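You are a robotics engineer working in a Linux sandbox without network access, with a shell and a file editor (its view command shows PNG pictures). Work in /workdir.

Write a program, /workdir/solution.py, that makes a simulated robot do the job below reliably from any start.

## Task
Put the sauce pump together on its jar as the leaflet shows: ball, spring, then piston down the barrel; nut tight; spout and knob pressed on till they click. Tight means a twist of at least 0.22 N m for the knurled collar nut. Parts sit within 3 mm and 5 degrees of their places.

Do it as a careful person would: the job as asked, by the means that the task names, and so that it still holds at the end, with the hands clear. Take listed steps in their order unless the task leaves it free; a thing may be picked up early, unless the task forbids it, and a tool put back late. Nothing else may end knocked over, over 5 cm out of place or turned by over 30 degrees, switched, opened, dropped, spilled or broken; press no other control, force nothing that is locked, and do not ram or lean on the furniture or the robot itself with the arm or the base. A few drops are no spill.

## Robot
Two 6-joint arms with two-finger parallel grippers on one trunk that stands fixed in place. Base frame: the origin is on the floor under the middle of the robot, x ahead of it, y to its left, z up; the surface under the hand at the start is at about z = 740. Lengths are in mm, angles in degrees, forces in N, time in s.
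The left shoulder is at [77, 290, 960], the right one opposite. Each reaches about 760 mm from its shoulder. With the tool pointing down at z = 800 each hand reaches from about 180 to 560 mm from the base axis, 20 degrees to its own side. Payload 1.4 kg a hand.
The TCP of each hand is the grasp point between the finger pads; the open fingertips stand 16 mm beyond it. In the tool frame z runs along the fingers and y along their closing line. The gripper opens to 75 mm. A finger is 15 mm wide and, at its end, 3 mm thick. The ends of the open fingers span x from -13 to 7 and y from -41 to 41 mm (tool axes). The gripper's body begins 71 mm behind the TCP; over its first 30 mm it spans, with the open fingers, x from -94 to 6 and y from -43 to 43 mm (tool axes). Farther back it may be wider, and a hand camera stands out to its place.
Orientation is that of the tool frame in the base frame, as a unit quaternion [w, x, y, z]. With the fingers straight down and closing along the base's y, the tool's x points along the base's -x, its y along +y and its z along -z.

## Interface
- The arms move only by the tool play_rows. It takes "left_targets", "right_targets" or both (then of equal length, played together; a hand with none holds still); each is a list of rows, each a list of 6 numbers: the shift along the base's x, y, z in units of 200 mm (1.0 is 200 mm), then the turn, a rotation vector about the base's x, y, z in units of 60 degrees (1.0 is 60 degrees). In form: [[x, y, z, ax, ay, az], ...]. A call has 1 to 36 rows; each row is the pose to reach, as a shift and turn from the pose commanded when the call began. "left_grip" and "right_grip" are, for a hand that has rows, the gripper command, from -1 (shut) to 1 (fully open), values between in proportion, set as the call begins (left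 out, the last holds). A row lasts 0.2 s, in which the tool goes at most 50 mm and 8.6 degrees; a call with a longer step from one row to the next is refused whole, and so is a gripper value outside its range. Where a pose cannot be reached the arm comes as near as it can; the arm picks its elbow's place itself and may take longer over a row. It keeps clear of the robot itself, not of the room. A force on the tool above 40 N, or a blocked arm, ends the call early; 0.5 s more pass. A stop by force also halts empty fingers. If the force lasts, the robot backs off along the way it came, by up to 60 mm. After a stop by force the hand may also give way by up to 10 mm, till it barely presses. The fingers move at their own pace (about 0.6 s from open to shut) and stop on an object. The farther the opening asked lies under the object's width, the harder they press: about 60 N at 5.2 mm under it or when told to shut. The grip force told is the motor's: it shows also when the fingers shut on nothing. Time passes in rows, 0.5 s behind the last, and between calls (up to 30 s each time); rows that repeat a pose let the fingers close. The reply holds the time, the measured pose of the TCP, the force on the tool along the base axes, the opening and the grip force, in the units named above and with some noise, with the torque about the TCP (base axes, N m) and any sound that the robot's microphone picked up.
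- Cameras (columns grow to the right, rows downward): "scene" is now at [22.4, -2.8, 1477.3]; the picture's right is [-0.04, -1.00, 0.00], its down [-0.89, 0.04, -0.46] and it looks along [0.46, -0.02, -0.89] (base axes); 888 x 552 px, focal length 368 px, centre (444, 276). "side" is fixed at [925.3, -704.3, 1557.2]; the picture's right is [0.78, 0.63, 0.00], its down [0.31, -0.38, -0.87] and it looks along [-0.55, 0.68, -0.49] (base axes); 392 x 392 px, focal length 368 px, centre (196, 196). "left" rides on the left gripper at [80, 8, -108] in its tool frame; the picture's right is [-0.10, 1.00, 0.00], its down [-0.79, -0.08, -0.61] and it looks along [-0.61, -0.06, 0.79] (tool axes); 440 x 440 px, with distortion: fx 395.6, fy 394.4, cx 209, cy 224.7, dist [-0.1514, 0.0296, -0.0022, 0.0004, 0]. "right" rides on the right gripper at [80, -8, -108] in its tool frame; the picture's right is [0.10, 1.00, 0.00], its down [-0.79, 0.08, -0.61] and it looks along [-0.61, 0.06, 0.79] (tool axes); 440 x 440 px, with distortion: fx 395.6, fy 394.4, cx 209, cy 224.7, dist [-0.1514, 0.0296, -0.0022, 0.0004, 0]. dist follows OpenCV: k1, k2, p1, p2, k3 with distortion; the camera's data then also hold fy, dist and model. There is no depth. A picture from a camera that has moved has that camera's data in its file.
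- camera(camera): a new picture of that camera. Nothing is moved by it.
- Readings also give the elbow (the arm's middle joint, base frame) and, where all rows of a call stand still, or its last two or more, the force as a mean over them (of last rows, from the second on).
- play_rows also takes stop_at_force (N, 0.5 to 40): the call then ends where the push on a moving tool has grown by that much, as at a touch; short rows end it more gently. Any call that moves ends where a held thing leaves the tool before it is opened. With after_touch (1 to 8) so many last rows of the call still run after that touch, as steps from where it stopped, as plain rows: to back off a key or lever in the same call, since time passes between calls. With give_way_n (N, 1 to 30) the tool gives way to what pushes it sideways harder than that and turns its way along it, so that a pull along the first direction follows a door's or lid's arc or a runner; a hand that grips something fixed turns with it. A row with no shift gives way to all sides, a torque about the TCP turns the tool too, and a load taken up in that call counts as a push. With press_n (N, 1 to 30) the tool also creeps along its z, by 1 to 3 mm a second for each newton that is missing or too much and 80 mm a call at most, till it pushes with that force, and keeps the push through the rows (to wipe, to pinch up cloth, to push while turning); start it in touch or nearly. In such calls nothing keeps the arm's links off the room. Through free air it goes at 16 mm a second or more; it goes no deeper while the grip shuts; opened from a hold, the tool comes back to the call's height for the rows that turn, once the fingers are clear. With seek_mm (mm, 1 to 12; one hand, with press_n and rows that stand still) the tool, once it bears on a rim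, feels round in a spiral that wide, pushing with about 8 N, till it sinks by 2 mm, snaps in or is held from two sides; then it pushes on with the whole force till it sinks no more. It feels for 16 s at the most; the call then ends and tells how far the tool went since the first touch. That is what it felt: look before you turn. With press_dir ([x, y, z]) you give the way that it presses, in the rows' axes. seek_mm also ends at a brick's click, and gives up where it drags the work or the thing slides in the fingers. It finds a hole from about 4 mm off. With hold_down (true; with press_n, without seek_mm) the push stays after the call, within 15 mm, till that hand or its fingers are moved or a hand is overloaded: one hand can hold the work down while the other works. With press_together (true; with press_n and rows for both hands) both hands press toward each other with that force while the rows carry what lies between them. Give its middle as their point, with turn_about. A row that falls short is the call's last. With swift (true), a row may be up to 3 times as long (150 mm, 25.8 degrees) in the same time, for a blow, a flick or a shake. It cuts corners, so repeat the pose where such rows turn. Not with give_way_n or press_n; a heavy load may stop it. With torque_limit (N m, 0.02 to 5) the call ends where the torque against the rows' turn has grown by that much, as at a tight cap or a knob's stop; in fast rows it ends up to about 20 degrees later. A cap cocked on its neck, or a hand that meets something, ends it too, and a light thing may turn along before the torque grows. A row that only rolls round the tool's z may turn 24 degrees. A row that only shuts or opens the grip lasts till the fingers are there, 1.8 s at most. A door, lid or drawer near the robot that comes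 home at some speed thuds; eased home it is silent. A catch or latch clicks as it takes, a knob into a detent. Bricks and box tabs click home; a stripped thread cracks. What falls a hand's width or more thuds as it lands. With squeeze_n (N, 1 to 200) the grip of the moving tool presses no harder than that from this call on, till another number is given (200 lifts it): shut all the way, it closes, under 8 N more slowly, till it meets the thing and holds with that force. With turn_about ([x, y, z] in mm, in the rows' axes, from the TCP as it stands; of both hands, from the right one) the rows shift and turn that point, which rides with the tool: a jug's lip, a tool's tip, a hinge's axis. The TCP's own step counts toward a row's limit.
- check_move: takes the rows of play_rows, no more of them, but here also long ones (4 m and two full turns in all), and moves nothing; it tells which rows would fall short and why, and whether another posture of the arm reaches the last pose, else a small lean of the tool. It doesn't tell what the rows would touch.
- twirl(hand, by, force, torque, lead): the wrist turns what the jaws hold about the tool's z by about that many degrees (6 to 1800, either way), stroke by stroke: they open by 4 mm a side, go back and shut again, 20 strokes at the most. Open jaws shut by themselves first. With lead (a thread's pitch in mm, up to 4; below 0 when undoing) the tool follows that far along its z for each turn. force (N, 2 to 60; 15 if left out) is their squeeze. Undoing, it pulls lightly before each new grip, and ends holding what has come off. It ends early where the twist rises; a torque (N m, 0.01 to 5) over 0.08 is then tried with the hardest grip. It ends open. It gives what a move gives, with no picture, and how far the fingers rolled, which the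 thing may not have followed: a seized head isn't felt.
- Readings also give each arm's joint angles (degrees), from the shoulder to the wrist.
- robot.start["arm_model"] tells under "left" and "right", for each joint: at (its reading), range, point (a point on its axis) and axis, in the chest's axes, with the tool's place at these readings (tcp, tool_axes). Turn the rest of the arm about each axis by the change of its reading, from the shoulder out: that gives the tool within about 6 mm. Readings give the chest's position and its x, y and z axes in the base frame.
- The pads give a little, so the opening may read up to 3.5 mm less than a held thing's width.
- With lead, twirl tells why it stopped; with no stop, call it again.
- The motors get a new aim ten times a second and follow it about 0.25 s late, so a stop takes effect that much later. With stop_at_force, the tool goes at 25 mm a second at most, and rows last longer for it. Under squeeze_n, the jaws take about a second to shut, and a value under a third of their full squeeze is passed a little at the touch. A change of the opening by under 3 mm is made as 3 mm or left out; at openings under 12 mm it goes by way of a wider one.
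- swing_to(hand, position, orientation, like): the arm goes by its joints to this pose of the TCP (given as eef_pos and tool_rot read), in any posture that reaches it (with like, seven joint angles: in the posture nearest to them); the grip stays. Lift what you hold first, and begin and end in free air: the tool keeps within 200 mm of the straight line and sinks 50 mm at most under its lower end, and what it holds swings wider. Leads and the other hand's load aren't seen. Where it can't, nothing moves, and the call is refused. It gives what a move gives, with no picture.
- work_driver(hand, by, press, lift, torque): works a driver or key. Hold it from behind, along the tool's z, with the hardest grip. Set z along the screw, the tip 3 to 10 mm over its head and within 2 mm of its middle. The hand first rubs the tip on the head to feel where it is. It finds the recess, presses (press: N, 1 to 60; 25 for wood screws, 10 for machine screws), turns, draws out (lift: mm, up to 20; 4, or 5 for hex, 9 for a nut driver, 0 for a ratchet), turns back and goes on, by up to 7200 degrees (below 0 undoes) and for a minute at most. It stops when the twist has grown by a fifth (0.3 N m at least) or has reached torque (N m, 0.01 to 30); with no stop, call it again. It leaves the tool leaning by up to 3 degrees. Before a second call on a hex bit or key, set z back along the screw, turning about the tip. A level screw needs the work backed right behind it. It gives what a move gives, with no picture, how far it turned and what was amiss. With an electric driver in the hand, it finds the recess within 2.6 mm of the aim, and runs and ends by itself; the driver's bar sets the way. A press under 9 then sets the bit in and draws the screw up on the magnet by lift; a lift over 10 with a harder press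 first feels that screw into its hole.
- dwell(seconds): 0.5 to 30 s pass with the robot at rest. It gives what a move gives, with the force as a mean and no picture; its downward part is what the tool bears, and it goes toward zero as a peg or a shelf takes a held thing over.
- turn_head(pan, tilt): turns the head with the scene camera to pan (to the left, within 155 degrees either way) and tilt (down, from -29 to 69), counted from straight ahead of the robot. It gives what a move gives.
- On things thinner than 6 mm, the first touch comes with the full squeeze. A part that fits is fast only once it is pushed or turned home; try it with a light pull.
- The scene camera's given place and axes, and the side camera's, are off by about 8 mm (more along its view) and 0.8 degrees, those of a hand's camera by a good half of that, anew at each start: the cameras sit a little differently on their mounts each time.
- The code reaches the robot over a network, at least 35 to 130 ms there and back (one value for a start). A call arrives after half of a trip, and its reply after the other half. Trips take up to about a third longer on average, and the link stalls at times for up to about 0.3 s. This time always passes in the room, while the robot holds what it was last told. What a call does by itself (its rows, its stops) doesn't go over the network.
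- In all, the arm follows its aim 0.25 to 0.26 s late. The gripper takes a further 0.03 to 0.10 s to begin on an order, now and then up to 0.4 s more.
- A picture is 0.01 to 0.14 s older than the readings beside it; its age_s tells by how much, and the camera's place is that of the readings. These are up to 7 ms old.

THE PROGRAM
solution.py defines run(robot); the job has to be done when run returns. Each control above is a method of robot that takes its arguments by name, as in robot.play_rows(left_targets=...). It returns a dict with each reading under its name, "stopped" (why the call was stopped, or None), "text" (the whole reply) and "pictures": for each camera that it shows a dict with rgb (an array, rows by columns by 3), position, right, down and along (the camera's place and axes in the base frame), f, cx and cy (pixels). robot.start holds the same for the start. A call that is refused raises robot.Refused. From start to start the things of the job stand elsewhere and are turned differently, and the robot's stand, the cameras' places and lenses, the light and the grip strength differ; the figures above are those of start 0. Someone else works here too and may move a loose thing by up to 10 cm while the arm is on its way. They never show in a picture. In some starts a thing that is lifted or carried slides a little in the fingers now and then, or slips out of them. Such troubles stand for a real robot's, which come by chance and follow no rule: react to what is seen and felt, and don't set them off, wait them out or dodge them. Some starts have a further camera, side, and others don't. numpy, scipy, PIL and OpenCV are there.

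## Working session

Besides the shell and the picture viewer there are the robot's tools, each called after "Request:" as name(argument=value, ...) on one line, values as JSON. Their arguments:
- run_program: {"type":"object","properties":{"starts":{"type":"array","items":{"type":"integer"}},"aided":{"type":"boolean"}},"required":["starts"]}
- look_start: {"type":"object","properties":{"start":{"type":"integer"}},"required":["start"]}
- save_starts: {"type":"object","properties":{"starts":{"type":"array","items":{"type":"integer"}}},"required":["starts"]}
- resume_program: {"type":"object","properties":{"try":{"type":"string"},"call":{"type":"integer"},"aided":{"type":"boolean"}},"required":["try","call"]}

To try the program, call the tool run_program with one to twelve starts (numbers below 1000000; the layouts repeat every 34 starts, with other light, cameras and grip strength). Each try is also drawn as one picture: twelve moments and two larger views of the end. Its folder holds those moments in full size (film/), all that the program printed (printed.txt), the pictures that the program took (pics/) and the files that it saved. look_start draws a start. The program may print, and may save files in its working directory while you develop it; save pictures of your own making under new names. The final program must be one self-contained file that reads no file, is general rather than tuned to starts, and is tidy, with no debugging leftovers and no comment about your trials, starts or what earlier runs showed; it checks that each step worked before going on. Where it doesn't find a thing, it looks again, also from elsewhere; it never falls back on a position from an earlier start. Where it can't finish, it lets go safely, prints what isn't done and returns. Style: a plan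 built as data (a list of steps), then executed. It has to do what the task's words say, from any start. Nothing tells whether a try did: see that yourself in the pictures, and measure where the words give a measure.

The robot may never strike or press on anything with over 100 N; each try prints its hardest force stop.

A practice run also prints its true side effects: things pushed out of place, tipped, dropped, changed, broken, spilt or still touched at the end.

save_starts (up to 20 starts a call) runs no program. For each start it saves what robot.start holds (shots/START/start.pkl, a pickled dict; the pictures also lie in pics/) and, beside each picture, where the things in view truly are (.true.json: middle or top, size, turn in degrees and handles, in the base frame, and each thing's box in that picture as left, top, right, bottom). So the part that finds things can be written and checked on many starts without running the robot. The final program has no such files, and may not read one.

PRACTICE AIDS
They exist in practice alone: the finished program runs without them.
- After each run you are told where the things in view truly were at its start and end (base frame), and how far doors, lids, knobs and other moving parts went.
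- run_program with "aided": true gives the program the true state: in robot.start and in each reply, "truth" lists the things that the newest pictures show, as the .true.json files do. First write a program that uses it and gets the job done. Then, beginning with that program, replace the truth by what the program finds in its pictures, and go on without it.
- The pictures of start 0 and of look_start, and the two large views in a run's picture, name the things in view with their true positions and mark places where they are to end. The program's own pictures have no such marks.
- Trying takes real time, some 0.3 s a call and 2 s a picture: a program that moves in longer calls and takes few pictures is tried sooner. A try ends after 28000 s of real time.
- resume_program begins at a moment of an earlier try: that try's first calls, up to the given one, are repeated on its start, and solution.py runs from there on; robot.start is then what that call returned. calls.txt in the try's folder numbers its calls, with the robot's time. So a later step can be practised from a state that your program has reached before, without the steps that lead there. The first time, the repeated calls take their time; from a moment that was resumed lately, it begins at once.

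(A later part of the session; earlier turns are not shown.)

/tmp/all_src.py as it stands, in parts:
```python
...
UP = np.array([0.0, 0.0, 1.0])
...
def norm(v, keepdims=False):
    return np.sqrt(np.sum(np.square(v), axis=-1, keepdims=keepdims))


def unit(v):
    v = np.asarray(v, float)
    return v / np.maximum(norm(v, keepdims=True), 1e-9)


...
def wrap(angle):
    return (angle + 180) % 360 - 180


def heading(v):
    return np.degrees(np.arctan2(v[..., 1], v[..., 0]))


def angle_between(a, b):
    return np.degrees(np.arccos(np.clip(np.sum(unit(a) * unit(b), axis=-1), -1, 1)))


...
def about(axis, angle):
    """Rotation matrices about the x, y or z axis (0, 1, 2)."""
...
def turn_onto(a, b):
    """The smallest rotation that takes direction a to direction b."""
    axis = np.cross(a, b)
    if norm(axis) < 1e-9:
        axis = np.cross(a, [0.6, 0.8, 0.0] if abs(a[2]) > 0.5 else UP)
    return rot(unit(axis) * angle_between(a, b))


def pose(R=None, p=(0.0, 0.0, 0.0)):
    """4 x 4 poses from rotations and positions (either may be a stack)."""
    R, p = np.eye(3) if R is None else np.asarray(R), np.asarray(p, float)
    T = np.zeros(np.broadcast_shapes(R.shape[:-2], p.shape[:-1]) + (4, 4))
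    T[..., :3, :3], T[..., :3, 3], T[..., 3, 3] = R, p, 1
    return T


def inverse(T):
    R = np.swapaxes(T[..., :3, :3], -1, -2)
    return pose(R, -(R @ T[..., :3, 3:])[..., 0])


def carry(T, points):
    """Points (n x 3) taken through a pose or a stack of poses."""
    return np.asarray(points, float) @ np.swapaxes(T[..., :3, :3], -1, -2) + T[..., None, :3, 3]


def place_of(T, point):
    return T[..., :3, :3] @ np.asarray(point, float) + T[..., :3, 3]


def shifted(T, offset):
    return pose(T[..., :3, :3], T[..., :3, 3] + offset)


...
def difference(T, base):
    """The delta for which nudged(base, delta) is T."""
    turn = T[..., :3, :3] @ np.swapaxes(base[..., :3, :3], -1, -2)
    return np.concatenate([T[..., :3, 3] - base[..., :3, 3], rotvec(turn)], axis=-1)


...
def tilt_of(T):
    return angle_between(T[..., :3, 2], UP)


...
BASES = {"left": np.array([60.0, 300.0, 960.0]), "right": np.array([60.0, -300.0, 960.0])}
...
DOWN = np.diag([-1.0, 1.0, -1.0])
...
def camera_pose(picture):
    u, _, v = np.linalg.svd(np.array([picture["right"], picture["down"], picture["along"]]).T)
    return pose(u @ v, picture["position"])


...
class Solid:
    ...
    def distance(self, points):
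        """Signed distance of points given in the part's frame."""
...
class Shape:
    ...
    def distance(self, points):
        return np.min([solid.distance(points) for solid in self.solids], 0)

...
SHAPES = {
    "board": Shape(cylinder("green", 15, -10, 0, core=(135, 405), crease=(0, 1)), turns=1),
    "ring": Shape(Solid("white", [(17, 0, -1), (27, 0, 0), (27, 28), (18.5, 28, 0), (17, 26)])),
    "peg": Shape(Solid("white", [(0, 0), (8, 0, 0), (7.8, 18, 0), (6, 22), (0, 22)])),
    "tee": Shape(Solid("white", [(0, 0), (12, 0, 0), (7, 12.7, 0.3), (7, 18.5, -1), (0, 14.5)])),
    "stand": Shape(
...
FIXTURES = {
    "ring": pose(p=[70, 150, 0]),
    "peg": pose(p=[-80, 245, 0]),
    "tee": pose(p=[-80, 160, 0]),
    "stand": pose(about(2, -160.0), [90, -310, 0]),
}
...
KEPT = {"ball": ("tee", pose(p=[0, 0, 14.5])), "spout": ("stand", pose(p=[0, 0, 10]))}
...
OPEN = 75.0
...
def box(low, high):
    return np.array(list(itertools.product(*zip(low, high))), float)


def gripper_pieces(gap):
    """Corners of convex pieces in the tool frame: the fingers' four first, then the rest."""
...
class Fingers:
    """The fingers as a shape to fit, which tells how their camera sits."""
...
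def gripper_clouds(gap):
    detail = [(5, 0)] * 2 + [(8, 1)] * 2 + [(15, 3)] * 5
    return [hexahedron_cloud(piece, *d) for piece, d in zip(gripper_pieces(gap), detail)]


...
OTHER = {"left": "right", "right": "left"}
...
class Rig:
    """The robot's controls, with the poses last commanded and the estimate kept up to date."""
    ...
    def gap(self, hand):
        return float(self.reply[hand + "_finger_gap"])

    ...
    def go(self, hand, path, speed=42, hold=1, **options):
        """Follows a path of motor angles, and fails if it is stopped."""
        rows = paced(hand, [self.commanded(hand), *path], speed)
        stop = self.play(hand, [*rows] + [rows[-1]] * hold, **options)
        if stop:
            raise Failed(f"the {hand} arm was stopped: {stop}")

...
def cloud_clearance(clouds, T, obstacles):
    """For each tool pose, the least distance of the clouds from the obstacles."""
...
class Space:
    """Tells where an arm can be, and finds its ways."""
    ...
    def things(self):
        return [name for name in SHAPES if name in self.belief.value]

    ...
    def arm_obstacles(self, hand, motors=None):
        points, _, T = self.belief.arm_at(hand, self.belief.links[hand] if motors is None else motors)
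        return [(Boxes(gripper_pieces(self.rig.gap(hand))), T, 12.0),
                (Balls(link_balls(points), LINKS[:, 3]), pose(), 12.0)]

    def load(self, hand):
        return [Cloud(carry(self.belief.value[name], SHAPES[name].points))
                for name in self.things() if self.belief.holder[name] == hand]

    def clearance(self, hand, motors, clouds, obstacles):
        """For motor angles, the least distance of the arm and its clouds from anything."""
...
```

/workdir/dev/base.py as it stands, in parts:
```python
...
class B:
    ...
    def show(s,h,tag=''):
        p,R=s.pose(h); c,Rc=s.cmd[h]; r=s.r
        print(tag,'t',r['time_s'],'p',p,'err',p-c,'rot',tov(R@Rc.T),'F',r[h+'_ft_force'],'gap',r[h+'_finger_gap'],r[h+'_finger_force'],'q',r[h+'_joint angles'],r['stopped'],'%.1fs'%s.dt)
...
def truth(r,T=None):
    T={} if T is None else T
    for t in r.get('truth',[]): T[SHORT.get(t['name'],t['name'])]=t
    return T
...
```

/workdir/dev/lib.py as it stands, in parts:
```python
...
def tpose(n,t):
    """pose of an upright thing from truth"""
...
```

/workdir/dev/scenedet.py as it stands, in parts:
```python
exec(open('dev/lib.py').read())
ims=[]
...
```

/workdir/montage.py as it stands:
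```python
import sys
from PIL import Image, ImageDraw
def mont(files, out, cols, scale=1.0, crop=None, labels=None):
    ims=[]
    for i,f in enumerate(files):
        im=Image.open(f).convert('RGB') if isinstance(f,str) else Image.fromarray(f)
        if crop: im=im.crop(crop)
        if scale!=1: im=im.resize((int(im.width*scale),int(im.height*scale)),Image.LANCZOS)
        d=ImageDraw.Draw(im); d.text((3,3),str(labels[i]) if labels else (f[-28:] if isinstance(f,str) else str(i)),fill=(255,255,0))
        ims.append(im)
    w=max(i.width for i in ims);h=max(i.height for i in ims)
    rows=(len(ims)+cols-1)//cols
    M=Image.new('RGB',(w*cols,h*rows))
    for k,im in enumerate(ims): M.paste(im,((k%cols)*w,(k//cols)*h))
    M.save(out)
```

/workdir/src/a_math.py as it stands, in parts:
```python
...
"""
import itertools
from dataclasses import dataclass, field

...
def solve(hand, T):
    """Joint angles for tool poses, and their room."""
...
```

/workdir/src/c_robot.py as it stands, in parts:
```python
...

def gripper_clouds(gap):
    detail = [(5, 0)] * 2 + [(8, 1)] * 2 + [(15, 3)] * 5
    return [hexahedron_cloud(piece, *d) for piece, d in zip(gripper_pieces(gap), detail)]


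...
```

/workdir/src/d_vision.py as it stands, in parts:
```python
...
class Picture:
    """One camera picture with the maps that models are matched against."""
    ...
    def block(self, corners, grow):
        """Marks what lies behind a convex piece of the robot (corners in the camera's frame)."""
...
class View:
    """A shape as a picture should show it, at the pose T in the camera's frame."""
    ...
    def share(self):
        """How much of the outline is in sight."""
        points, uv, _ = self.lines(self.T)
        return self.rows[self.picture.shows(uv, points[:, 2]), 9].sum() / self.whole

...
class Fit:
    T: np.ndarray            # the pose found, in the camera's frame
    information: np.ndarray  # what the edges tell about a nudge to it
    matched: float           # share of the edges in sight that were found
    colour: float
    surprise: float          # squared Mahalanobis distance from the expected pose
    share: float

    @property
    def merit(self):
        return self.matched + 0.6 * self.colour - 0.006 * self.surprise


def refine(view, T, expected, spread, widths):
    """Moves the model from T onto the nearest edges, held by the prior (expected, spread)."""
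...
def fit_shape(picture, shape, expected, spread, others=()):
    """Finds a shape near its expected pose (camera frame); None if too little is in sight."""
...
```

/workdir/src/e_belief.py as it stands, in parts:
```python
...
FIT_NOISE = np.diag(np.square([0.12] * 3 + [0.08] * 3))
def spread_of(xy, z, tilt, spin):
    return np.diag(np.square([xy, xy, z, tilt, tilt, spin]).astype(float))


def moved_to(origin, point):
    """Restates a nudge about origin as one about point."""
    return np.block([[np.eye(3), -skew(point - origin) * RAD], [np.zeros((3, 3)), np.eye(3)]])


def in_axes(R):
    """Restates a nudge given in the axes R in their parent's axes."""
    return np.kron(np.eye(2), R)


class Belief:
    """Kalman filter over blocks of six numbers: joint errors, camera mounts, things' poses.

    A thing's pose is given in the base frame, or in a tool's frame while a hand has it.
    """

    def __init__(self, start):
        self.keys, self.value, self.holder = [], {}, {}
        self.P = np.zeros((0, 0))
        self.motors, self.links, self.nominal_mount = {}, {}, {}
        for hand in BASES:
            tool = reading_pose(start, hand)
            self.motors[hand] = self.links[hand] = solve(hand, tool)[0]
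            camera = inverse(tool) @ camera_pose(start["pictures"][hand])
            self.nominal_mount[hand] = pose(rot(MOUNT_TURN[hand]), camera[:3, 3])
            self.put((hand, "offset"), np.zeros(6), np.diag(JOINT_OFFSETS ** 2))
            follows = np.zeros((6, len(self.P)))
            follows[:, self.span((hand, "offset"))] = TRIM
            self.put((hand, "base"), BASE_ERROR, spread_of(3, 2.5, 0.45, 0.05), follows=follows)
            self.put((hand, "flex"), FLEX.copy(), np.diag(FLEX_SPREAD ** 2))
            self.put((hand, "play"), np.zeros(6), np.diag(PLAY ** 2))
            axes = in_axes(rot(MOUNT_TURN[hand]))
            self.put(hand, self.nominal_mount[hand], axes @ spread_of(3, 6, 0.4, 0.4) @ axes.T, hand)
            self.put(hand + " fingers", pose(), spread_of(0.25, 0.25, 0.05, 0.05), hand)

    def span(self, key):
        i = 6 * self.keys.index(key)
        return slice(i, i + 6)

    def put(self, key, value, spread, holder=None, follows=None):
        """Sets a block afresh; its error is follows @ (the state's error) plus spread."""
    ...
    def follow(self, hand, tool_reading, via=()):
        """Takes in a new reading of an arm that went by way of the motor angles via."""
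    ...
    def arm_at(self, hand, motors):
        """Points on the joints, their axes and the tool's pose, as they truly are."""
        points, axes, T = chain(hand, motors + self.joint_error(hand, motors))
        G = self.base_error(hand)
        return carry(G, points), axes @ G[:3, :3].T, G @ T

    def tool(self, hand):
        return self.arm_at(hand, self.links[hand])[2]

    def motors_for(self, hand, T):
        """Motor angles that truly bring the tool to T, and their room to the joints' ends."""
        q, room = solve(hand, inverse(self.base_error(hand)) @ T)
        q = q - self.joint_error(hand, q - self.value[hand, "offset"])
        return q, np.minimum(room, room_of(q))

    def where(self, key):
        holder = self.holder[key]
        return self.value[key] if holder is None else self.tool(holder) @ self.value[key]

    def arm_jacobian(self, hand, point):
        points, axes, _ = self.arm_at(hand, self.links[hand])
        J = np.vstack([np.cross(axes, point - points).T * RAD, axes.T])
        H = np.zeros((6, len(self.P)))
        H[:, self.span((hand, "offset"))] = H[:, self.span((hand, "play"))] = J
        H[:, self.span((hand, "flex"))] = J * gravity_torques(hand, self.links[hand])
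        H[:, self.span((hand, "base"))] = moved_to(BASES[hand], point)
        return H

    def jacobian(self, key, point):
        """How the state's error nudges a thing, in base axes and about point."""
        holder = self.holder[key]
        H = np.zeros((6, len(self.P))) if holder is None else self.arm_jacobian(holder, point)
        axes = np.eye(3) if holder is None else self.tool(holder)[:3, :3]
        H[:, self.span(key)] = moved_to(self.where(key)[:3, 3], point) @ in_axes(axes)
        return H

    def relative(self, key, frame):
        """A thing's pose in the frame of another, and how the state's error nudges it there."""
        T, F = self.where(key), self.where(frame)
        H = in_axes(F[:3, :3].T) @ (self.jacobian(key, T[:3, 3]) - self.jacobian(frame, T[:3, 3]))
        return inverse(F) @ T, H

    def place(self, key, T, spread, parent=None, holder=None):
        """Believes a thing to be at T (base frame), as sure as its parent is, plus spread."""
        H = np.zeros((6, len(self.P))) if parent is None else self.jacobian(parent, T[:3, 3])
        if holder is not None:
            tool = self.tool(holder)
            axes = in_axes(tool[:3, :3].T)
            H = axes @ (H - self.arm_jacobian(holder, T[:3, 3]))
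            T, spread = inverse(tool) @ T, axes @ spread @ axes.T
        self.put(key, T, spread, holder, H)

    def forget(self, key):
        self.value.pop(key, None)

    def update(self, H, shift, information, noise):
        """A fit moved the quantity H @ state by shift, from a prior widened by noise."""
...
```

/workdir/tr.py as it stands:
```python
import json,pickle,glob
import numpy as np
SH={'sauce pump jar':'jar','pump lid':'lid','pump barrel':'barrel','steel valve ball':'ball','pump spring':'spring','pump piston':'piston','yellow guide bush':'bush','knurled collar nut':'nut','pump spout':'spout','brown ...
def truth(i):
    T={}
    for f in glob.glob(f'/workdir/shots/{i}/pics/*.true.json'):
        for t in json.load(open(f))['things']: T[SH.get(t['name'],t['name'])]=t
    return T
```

```bash
cd /workdir; python3 - <<'E'
import re
s=open('src/e_belief.py').read()
old=s[s.index("    def where(self, key):"):s.index("    def arm_jacobian")]
s=s.replace(old,'''    def frame(self, holder):
        if holder is None:
            return pose()
        return self.tool(holder) if holder in BASES else self.where(holder)

    def where(self, key):
        return self.frame(self.holder[key]) @ self.value[key]

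''')
old=s[s.index("    def jacobian(self, key, point):"):s.index("    def relative(")]
s=s.replace(old,'''    def frame_jacobian(self, holder, point):
        if holder is None:
            return np.zeros((6, len(self.P)))
        return self.arm_jacobian(holder, point) if holder in BASES else self.jacobian(holder, point)

    def jacobian(self, key, point):
        """How the state's error nudges a thing, in base axes and about point."""
        H, F = self.frame_jacobian(self.holder[key], point), self.frame(self.holder[key])
        H[:, self.span(key)] = moved_to((F @ self.value[key])[:3, 3], point) @ in_axes(F[:3, :3])
        return H

''')
old=s[s.index("    def place(self, key, T"):s.index("    def forget(")]
s=s.replace(old,'''    def place(self, key, T, spread, like=None, holder=None):
        """Believes a thing to be at T (base frame), as surely as the thing like, plus spread."""
        H = self.frame_jacobian(None, T[:3, 3]) if like is None else self.jacobian(like, T[:3, 3])
        F = self.frame(holder)
        axes = in_axes(F[:3, :3].T)
        self.put(key, inverse(F) @ T, axes @ spread @ axes.T, holder,
                 axes @ (H - self.frame_jacobian(holder, T[:3, 3])))

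''')
s=s.replace("A thing's pose is given in the base frame, or in a tool's frame while a hand has it.","A thing's pose is given in the frame of its holder: a tool, another thing or the base.")
open('src/e_belief.py','w').write(s)
E
cat > src/h_eyes.py <<'E'
# ---------------------------------------------------------------- looking

# Things in the order in which they are matched: the plainest first.
TRACKED = ["jar", "lid", "board", "nut", "ring", "barrel", "bush", "spout", "piston", "knob",
           "tee", "peg", "spring", "ball", "leaflet"]
FIRM_MATCH = 0.55
MAX_SURPRISE = 28.0


def bar(a, b, radius):
    """Corners of a square bar from a to b."""
    return carry(pose(turn_onto(UP, unit(b - a)), a), box((-radius, -radius, -radius / 2),
                                                          (radius, radius, norm(b - a) + radius / 2)))


class Eyes:
    """Takes pictures and matches the things in them to the estimate."""

    def __init__(self, rig, space):
        self.rig, self.space, self.belief = rig, space, rig.belief
        self.gains = {}
        self.finger_fits = {hand: 0 for hand in BASES}

    def shoot(self, camera):
        data = self.rig.robot.camera(camera=camera)["pictures"][camera]
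        picture = Picture(camera, data, self.gains.get(camera))
        self.gains[camera] = picture.gain
        if camera in BASES:
            self.belief.follow(camera, camera_pose(data) @ inverse(self.belief.nominal_mount[camera]))
            self.fit_fingers(picture)
        elif camera not in self.belief.value:
            T = camera_pose(data)
            axes = in_axes(T[:3, :3])
            self.belief.put(camera, T, axes @ spread_of(6, 12, 0.7, 0.7) @ axes.T)
        self.mask_robot(picture)
        return picture

    def fit_fingers(self, picture):
        hand = picture.camera
        if self.rig.gap(hand) > 20 and not self.space.load(hand) and self.finger_fits[hand] < 8:
            fit = self.match(picture, hand + " fingers", Fingers(self.rig.gap(hand)), ())
            self.finger_fits[hand] += fit is not None and fit.accepted

    def mask_robot(self, picture):
        into_camera = inverse(self.belief.where(picture.camera))
        for hand in BASES:
            points, _, T = self.belief.arm_at(hand, self.belief.links[hand])
            pieces = [carry(T, piece) for piece in gripper_pieces(self.rig.gap(hand))]
            if hand == picture.camera:
                pieces = pieces[:6]
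            else:
                pieces += [bar(points[k], points[k + 1], 36) for k in (1, 2, 3)]
            for piece in pieces:
                picture.block(carry(into_camera, piece), 3)
        if picture.camera not in BASES:
            picture.block(carry(into_camera, box((-50, -450, 700), (146, 450, 868))), 4)

    def hiders(self, name, camera):
        """The other things that may stand before this one, in the camera's frame."""
        into_camera = inverse(self.belief.where(camera))
        return [(SHAPES[other], into_camera @ self.belief.where(other))
                for other in self.space.things() if other not in (name, "board")]

    def match(self, picture, key, shape, others, slack=0.0):
        """Fits one thing and, if the fit is good, takes it into the estimate."""
        expected, H = self.belief.relative(key, picture.camera)
        noise = FIT_NOISE * (1 if picture.camera in BASES else 36) + slack
        fit = fit_shape(picture, shape, expected, H @ self.belief.P @ H.T + noise, others)
        if fit is not None and fit.accepted:
            self.belief.update(H, difference(fit.T, expected), fit.information, noise)
        return fit

    def in_sight(self, picture, name):
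        """What share of a thing's outline the picture should show."""
        shape = SHAPES[name]
        T = inverse(self.belief.where(picture.camera)) @ self.belief.where(name)
        centre = place_of(T, shape.middle)
        half = picture.size / 2 / picture.focal
        if centre[2] < 30 or np.any(np.abs(centre[:2]) > 1.1 * half * centre[2] + shape.radius):
            return 0.0
        if shape.radius * picture.focal[0] / centre[2] < 4.5:
            return 0.0
        view = View(picture, shape, T, self.hiders(name, picture.camera))
        return view.share() if len(view.rows) >= 10 else 0.0

    def track(self, picture, names):
        """The fits of those of the things that the picture shows well enough."""
        fits = {}
        for name in names:
            if name in self.belief.value and self.in_sight(picture, name) > LEAST_SHARE.get(name, 0.25):
                fit = self.match(picture, name, SHAPES[name], self.hiders(name, picture.camera),
                                 LOOSE_FIT.get(name, 0.0))
                if fit is not None:
                    fits[name] = fit
        return fits

    def look(self, camera, names=TRACKED):
        return self.track(self.shoot(camera), names)

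    def viewpoint(self, hand, point, near, far, other_arm=None, apart=None, pitch=45.0):
        """Motor angles from which a hand's camera sees a point, or None.

        other_arm lists postures of the other arm to keep clear of; the view should
        cross the direction apart, and look down by about pitch.
        """
        belief, space = self.belief, self.space
        mount = belief.value[hand]
        turns = np.array(list(itertools.product(
            heading(point - BASES[hand]) + np.arange(-90, 91, 15), (-20, 0, 15, 30, 45, 60),
            (0, -40, 40, -80, 80), np.linspace(near, far, 5))))
        R = about(2, turns[:, 0]) @ about(1, -turns[:, 1]) @ about(2, turns[:, 2]) @ DOWN
        ray = mount[:3, :3] @ unit([0.0, -0.16, 1.0])
        T = pose(R, point - (R @ (mount[:3, 3] + turns[:, 3:] * ray)[..., None])[..., 0])
        motors, room = belief.motors_for(hand, T)
        sight = R @ ray
        cost = ((turns[:, 3] - near) / 60 + np.abs(90 - angle_between(sight, -UP) - pitch) / 25
                + np.maximum(10 - room, 0) / 5 + np.abs(motors - belief.motors[hand]).sum(1) / 250)
        if apart is not None:
            cost += 2 * np.abs(unit(sight[:, :2]) @ unit(apart[:2])) ** 2
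        order = np.argsort(cost)
        order = order[room[order] > 3]
        arms = [o for q in other_arm or [None] for o in space.arm_obstacles(OTHER[hand], q)]
        obstacles, clouds = space.obstacles(hand) + arms, gripper_clouds(OPEN) + space.load(hand)
        for some in np.array_split(order, len(order) // 40 + 1):
            some = some[space.clearance(hand, motors[some], clouds, obstacles) > 16] if len(some) else some
            for i in some:
                line = point - np.outer(np.arange(45, turns[i, 3], 8), sight[i])
                if min(shape.distance(carry(inverse(X), line)).min() for shape, X, _ in obstacles) > 9:
                    return motors[i]
        return None


LEAST_SHARE = {"board": 0.06, "jar": 0.2, "leaflet": 0.4}
# How much less than their edges some things' fits are to be trusted.
LOOSE_FIT = {"ball": spread_of(1.5, 3, 0.1, 0.1), "spring": spread_of(0.35, 0.8, 0.5, 0.5),
             "leaflet": spread_of(4, 4, 1, 1), "board": spread_of(0.4, 0.4, 0.1, 0.1)}


E
python3 - <<'E'
s=open('/workdir/src/d_vision.py').read()
s=s.replace('''    @property
    def merit(self):''','''    @property
    def accepted(self):
        return self.matched > 0.55 and self.surprise < 28

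    @property
    def merit(self):''')
open('/workdir/src/d_vision.py','w').write(s)
s=open('/workdir/src/h_eyes.py').read()
s=s.replace("FIRM_MATCH = 0.55\nMAX_SURPRISE = 28.0\n","")
open('/workdir/src/h_eyes.py','w').write(s)
E
cat > src/i_grasp.py <<'E'
# ---------------------------------------------------------------- grasps

@dataclass(frozen=True)
class Hold:
    """Where the pads may bear on a part (heights in its frame), and how hard."""
    width: float
    low: float
    high: float
    squeeze: float
    spare: float = 22.0  # how much wider the fingers open to take it

    @property
    def opening(self):
        return min(self.width + self.spare, OPEN)


HOLDS = {
    "lid": Hold(42.6, 17, 32, 60),
    "barrel": Hold(42, 100, 110, 40),
    "ball": Hold(15, 7.5, 7.5, 10, 16),
    "spring": Hold(23, 42, 64, 15),
    "piston": Hold(12, 62, 84, 40, 26),
    "bush": Hold(21, 13, 23, 35),
    "nut": Hold(55.8, 11, 31, 40),
    "spout": Hold(26, 13, 30, 60),
    "knob": Hold(35.8, 4, 14.5, 60),
}
LEANS = (0, 10, 20, 30, 40, 50, 62, 75, 88, -15, -30, -45, -60, -75)
PAD_SPOTS = [(-2.0, 11.5), (-2.5, 8.5), (-4.0, 4.0)]  # (x, z) in the tool frame
SPINS = np.arange(0.0, 360, 12)
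APPROACH = np.array([0.0, 12, 26, 42])


@dataclass(frozen=True)
class Seat:
    """Where a part is to be put."""
    T: np.ndarray
    mouth: float = 0.0          # how far above its seat the part first meets it
    spins: np.ndarray = None    # the turns about its axis that will do; None for any
    least_drop: float = 0.0


def grasps(name):
    """Tool poses in the part's frame, with what each costs in firmness."""
    hold, found = HOLDS[name], []
    axis = np.outer(np.linspace(hold.low, hold.high, 24), UP)
    heights = {(hold.low + hold.high) / 2, max(hold.high - 6.5, (hold.low + hold.high) / 2)}
    for lean, (x, z), height in itertools.product(LEANS, PAD_SPOTS, heights):
        R = about(1, -float(lean)) @ DOWN
        G = pose(R, height * UP - R @ [x, 0, z])
        on_pad = carry(inverse(G), axis)
        bears = (on_pad[:, 2] < 15) & (on_pad[:, 0] < 4.5) & (on_pad[:, 0] > 0.7 * on_pad[:, 2] - 19)
        contact = bears.mean() * (hold.high - hold.low)
        found.append((G, (lean / 32) ** 2 + 0.5 * (lean < 0) + 0.3 * max(min(hold.high - hold.low, 14) - contact, 0)))
    return found


def spun(T, spins, G):
    return T @ pose(about(2, np.asarray(spins, float))) @ G


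def cramped(room):
    """The cost of little room at the joints' ends."""
    return np.where(room > 2, np.maximum(14 - room, 0) ** 2 / 70, np.inf)


class Planner:
    """Chooses the hand and the grasp with which a part can be both taken and put."""

    def __init__(self, space):
        self.space, self.belief = space, space.belief

    def reach_cost(self, hand, tools, heights):
        rooms = [self.belief.motors_for(hand, shifted(tools, h * UP))[1] for h in heights]
        return cramped(np.min(rooms, 0))

    def clearances(self, hand, tools, heights, gap, obstacles):
        clouds = gripper_clouds(gap)
        return np.min([self.space.clearance(hand, self.belief.motors_for(hand, shifted(tools, h * UP))[0],
                                            clouds, obstacles) - 0.03 * h for h in heights], 0)

    def best_pick(self, name, hand, G):
        """(cost, tool pose in the part's frame) of the best turn of a grasp about the part."""
        hold, T = HOLDS[name], self.belief.where(name)
        level = heading(T[:3, :3].T @ UP) if tilt_of(T) > 8 else heading(T[:3, :3].T @ (T[:3, 3] - BASES[hand]))
        tools = spun(T, level + SPINS, G)
        cost = self.reach_cost(hand, tools, APPROACH[[0, -1]])
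        some = np.flatnonzero(cost < np.inf)
        if len(some) and name != "ball":
            own = cloud_clearance(gripper_clouds(hold.width + 4), tools[some], [(SHAPES[name], T, 0.0)])
            some = some[own > 1.2]
        if len(some) == 0:
            return np.inf, None
        gaps = self.clearances(hand, tools[some], APPROACH[:3], hold.opening, self.space.obstacles())
        cost = cost[some] + np.where(gaps > 1.5, np.maximum(6 - gaps, 0) ** 2 / 8, np.inf)
        cost = cost + np.abs(wrap(SPINS[some])) / 400
        return cost.min(), inverse(T) @ tools[some[cost.argmin()]]

    def best_put(self, name, hand, G, seat):
        """(cost, turn about the seat's axis, height at which to let go) for a grasp."""
        hold = HOLDS[name]
        spins = SPINS if seat.spins is None else np.asarray(seat.spins, float)
        tools = spun(seat.T, spins, G)
        cost = self.reach_cost(hand, tools, (seat.least_drop, seat.mouth + 16))
        some = np.flatnonzero(cost < np.inf)
        if len(some) == 0:
            return np.inf, None, None
        obstacles = self.space.obstacles(without=(name,))
        drops = np.full(len(some), np.inf)
        for drop in seat.least_drop + np.array([0.0, 1.5, 3, 5, 8, 12]):
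            open_ = np.flatnonzero(drops == np.inf)
            if len(open_):
                gaps = np.min([self.clearances(hand, tools[some[open_]], [drop], hold.width + spare, obstacles)
                               for spare in (0, 12)], 0)
                drops[open_[gaps > 1.2]] = drop
        away = angle_between(tools[some, :3, 0] * [1, 1, 0], (BASES[hand] - seat.T[:3, 3]) * [1, 1, 0])
        cost = cost[some] + (drops - seat.least_drop) / 3 + away / 400
        return cost.min(), spins[some[cost.argmin()]], drops[cost.argmin()]

    def choose(self, name, seat, hands=tuple(BASES)):
        """(cost, hand, tool pose in the part's frame) for taking a part to a seat."""
        best = (np.inf, None, None)
        for G, cost in sorted(grasps(name), key=lambda grasp: grasp[1]):
            for hand in hands:
                if cost >= best[0]:
                    return best
                if SHAPES[name].turns:
                    taking, grasp = self.best_pair(name, hand, G, seat)
                    total = cost + taking
                else:
                    total = cost + self.best_put(name, hand, G, seat)[0]
                    taking, grasp = self.best_pick(name, hand, G) if total < best[0] else (np.inf, None)
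                    total += taking
                if total < best[0]:
                    best = (total, hand, grasp)
        return best


E
```

```text
(no output)
```

```bash
cd /workdir; ls -la src; tail -30 src/i_grasp.py; grep -n "def frame\|def place\|def jacobian" src/e_belief.py
```

```text
total 96
drwxr-xr-x 2 agent agent  4096 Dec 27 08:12 .
drwxr-xr-x 9 agent agent  4096 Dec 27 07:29 ..
-rw-r--r-- 1 agent agent  7213 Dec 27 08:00 a_math.py
-rw-r--r-- 1 agent agent 10419 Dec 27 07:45 b_shapes.py
-rw-r--r-- 1 agent agent  3091 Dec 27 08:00 c_parts.py
-rw-r--r-- 1 agent agent  4857 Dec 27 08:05 c_robot.py
-rw-r--r-- 1 agent agent 15829 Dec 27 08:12 d_vision.py
-rw-r--r-- 1 agent agent  7753 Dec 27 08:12 e_belief.py
-rw-r--r-- 1 agent agent  4918 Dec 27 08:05 f_rig.py
-rw-r--r-- 1 agent agent  5868 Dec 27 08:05 g_space.py
-rw-r--r-- 1 agent agent  6842 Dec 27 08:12 h_eyes.py
-rw-r--r-- 1 agent agent  6015 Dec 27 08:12 i_grasp.py
        drops = np.full(len(some), np.inf)
        for drop in seat.least_drop + np.array([0.0, 1.5, 3, 5, 8, 12]):
            open_ = np.flatnonzero(drops == np.inf)
            if len(open_):
                gaps = np.min([self.clearances(hand, tools[some[open_]], [drop], hold.width + spare, obstacles)
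                               for spare in (0, 12)], 0)
                drops[open_[gaps > 1.2]] = drop
        away = angle_between(tools[some, :3, 0] * [1, 1, 0], (BASES[hand] - seat.T[:3, 3]) * [1, 1, 0])
        cost = cost[some] + (drops - seat.least_drop) / 3 + away / 400
        return cost.min(), spins[some[cost.argmin()]], drops[cost.argmin()]

    def choose(self, name, seat, hands=tuple(BASES)):
        """(cost, hand, tool pose in the part's frame) for taking a part to a seat."""
        best = (np.inf, None, None)
        for G, cost in sorted(grasps(name), key=lambda grasp: grasp[1]):
            for hand in hands:
                if cost >= best[0]:
                    return best
                if SHAPES[name].turns:
                    taking, grasp = self.best_pair(name, hand, G, seat)
                    total = cost + taking
                else:
                    total = cost + self.best_put(name, hand, G, seat)[0]
                    taking, grasp = self.best_pick(name, hand, G) if total < best[0] else (np.inf, None)
                    total += taking
                if total < best[0]:
                    best = (total, hand, grasp)
        return best


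112:    def frame(self, holder):
129:    def frame_jacobian(self, holder, point):
134:    def jacobian(self, key, point):
146:    def place(self, key, T, spread, like=None, holder=None):
```

```bash
cd /workdir; python3 - <<'E'
s=open('src/i_grasp.py').read()
a=s.index("@dataclass(frozen=True)\nclass Seat:"); b=s.index("def grasps(name)")
s=s[:a]+'''@dataclass(frozen=True)
class Seat:
    """Where a part is to be put, in the frame of its holder."""
    holder: str
    T: np.ndarray
    mouth: float = 0.0        # how far above its seat the part first meets it
    spins: tuple = None       # the turns about its axis that will do; None for any
    least_drop: float = 0.0   # how far above its seat the fingers have to let go


'''+s[b:]
a=s.index("    def best_pick(")
s=s[:a]+'''    def pick_costs(self, name, hand, tools):
        hold, T = HOLDS[name], self.belief.where(name)
        cost = self.reach_cost(hand, tools, APPROACH[[0, -1]])
        some = np.flatnonzero(cost < np.inf)
        if len(some):
            own = cloud_clearance(gripper_clouds(hold.width + 4), tools[some], [(SHAPES[name], T, 0.0)])
            cost[some[own < 1.2]] = np.inf
            some = some[own >= 1.2]
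        if len(some):
            gaps = self.clearances(hand, tools[some], APPROACH[:3], hold.opening, self.space.obstacles())
            cost[some] += np.where(gaps > 1.5, np.maximum(6 - gaps, 0) ** 2 / 8, np.inf)
        return cost + self.twist_cost(hand, tools)

    def put_costs(self, name, hand, tools, seat):
        """Costs, and the heights above the seat at which the fingers have to let go."""
        cost = self.reach_cost(hand, tools, (seat.least_drop, seat.mouth + 16))
        obstacles = self.space.obstacles(without=(name,))
        drops = np.full(len(tools), np.inf)
        for drop in seat.least_drop + np.array([0.0, 1.5, 3, 5, 8, 12]):
            some = np.flatnonzero((cost < np.inf) & (drops == np.inf))
            for spare in (0, 12):
                if len(some):
                    gaps = self.clearances(hand, tools[some], [drop], HOLDS[name].width + spare, obstacles)
                    some = some[gaps > 1.2]
            drops[some] = drop
        return cost + (drops - seat.least_drop) / 3 + self.twist_cost(hand, tools), drops

    def twist_cost(self, hand, tools):
        return np.abs(solve(hand, tools)[0][:, 4:]) @ [1 / 120, 1 / 300]

    def best_put(self, name, hand, G, seat):
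        """(cost, turn about the seat's axis, height at which to let go) for a grasp."""
        spins = SPINS if seat.spins is None else np.array(seat.spins, float)
        cost, drops = self.put_costs(name, hand, spun(self.seat_pose(seat), spins, G), seat)
        return cost.min(), spins[cost.argmin()], drops[cost.argmin()]

    def seat_pose(self, seat):
        return self.belief.frame(seat.holder) @ seat.T

    def best_turn(self, name, hand, G, seat, limit):
        """(cost, tool pose in the part's frame) for the best turn of a grasp about the part."""
        T = self.belief.where(name)
        spins = SPINS + (heading(T[2, :3]) if tilt_of(T) > 8 else 0.0)
        if np.isinf(self.reach_cost(hand, spun(T, spins, G), APPROACH[[0, -1]]).min()):
            return np.inf, None
        if seat.spins is None:
            cost = np.full(len(spins), self.best_put(name, hand, G, seat)[0])
        else:
            cost = np.min([self.put_costs(name, hand, spun(self.seat_pose(seat), spins + s, G), seat)[0]
                           for s in seat.spins], 0)
        some = np.flatnonzero(cost < limit)
        if len(some) == 0:
            return np.inf, None
        cost = cost[some] + self.pick_costs(name, hand, spun(T, spins[some], G))
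        return cost.min(), spun(pose(), spins[some[cost.argmin()]], G)

    def choose(self, name, seat, hands=tuple(BASES)):
        """(cost, hand, tool pose in the part's frame) for taking a part to a seat."""
        best = (np.inf, None, None)
        for G, cost in sorted(grasps(name), key=lambda grasp: grasp[1]):
            if cost + 0.3 >= best[0]:
                break
            for hand in hands:
                more, grasp = self.best_turn(name, hand, G, seat, best[0] - cost)
                if cost + more < best[0]:
                    best = (cost + more, hand, grasp)
        return best


'''
open('src/i_grasp.py','w').write(s)
s=open('src/c_robot.py').read()
s=s.replace('''def gripper_clouds(gap):
    detail''','''@functools.lru_cache(64)
def gripper_clouds(gap):
    detail''')
open('src/c_robot.py','w').write(s)
s=open('src/a_math.py').read()
s=s.replace("import itertools\n","import functools\nimport itertools\n")
open('src/a_math.py','w').write(s)
E
cat > dev/world.py <<'E'
# offline world from truth (upright things only unless tilted poses are given)
class FakeRobot:
    class Refused(Exception): pass
    def __init__(s,i): s.start=pickle.load(open(f'/workdir/shots/{i}/start.pkl','rb'))
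    def check_move(s,**k): return {'text':'every row is in reach'}
def fill(b,T,noise=0):
    b.place('board',tpose('board',T['board']),spread_of(1,.05,.01,.5))
    B=b.where('board')
    for n,X in FIXTURES.items(): b.put(n,X,spread_of(.2,.1,.05,.2),'board')
    for n in T:
        if n in KEPT: b.put(n,KEPT[n][1],spread_of(.3,.3,1,2),KEPT[n][0])
        elif n in SHAPES and n!='board': b.place(n,tpose(n,T[n]),spread_of(2,.1,.05,2) if n!='leaflet' else spread_of(8,1,1,2))
SEATS={'lid':Seat('jar',pose(p=[0,0,112]),8,(0,180)),'barrel':Seat('lid',pose(p=[0,0,-68]),100),'ball':Seat('barrel',pose(p=[0,0,4]),106,None,104),
 'spring':Seat('barrel',pose(p=[0,0,12]),98,None,56),'piston':Seat('barrel',pose(p=[0,0,76]),34),'bush':Seat('barrel',pose(p=[0,0,103.5]),59.5),
 'nut':Seat('lid',pose(p=[0,0,19.7]),75,None,5),'spout':Seat('piston',pose(p=[0,0,73]),14,(0,)),'knob':Seat('spout',pose(p=[0,0,30]),9)}
E
cat > /tmp/t.py <<'E'
exec(open('dev/lib.py').read()); exec(open('dev/world.py').read())
for i in map(int,sys.argv[1:]):
    rig=Rig(FakeRobot(i)); b=rig.belief; sp=Space(rig); pl=Planner(sp); fill(b,truth(i)); msg=[]
    for n,seat in SEATS.items():
        t=time.time(); c,h,G=pl.choose(n,seat)
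        if G is None: msg.append(n+' NONE'); spin=0
        else:
            _,spin,drop=pl.best_put(n,h,G,seat)
            msg.append('%s %s c%.1f l%.0f d%.0f %.1fs'%(n,h[0],c,angle_between(G[:3,2],-UP)*np.sign(-G[2,0]),drop,time.time()-t))
        b.put(n,seat.T@pose(about(2,float(spin))),spread_of(1,1,1,1),seat.holder)
    print(i,' | '.join(msg))
E
python3 /tmp/t.py 0 1 2 3 10 12 15 17
```

```text
0 lid l c1.5 l20 d0 0.6s | barrel l c3.2 l30 d5 0.7s | ball l c3.2 l20 d112 1.4s | spring r c1.0 l30 d56 0.4s | piston l c0.9 l30 d0 0.1s | bush NONE | nut l c1.0 l30 d5 0.2s | spout NONE | knob r c4.0 l30 d0 0.8s
1 lid l c1.1 l10 d0 0.5s | barrel l c2.7 l20 d3 0.5s | ball l c3.0 l10 d112 1.5s | spring l c0.4 l20 d56 0.1s | piston l c0.4 l20 d0 0.1s | bush NONE | nut l c1.6 l40 d5 0.2s | spout NONE | knob NONE
2 lid l c0.8 l0 d0 0.5s | barrel l c1.9 l10 d3 0.9s | ball l c1.7 l0 d109 0.9s | spring l c0.3 l0 d56 0.1s | piston l c0.1 l10 d0 0.2s | bush l c3.0 l0 d0 1.0s | nut l c0.1 l10 d5 0.2s | spout NONE | knob l c2.3 l10 d0 1.3s
3 lid l c1.1 l0 d0 1.0s | barrel l c1.9 l20 d3 0.7s | ball l c2.2 l0 d109 1.1s | spring l c0.4 l20 d56 0.2s | piston l c0.4 l20 d0 0.1s | bush NONE | nut l c0.4 l20 d5 0.1s | spout NONE | knob l c3.6 l30 d0 1.2s
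10 lid l c1.2 l10 d0 1.1s | barrel l c1.9 l20 d3 0.8s | ball l c2.5 l0 d109 1.6s | spring l c0.4 l20 d56 0.3s | piston r c0.9 l30 d0 0.1s | bush NONE | nut l c0.6 l20 d5 0.1s | spout NONE | knob r c3.9 l30 d0 1.0s
12 lid l c1.9 l20 d0 1.5s | barrel l c3.0 l30 d5 1.0s | ball l c3.1 l20 d112 1.9s | spring l c0.6 l20 d56 0.1s | piston r c1.0 l30 d0 0.1s | bush NONE | nut r c0.5 l20 d5 0.2s | spout NONE | knob r c3.0 l20 d0 0.8s
15 lid l c0.8 l0 d0 0.5s | barrel l c2.0 l20 d3 0.7s | ball l c2.0 l0 d109 1.0s | spring l c0.2 l10 d56 0.1s | piston l c1.0 l30 d0 0.2s | bush NONE | nut l c1.6 l30 d5 1.2s | spout NONE | knob NONE
17 lid l c1.3 l10 d0 0.8s | barrel l c1.8 l20 d3 0.4s | ball l c2.3 l0 d109 1.4s | spring l c1.0 l30 d56 0.2s | piston r c0.4 l20 d0 0.1s | bush NONE | nut r c0.4 l20 d5 0.1s | spout NONE | knob r c3.2 l20 d0 1.2s
```

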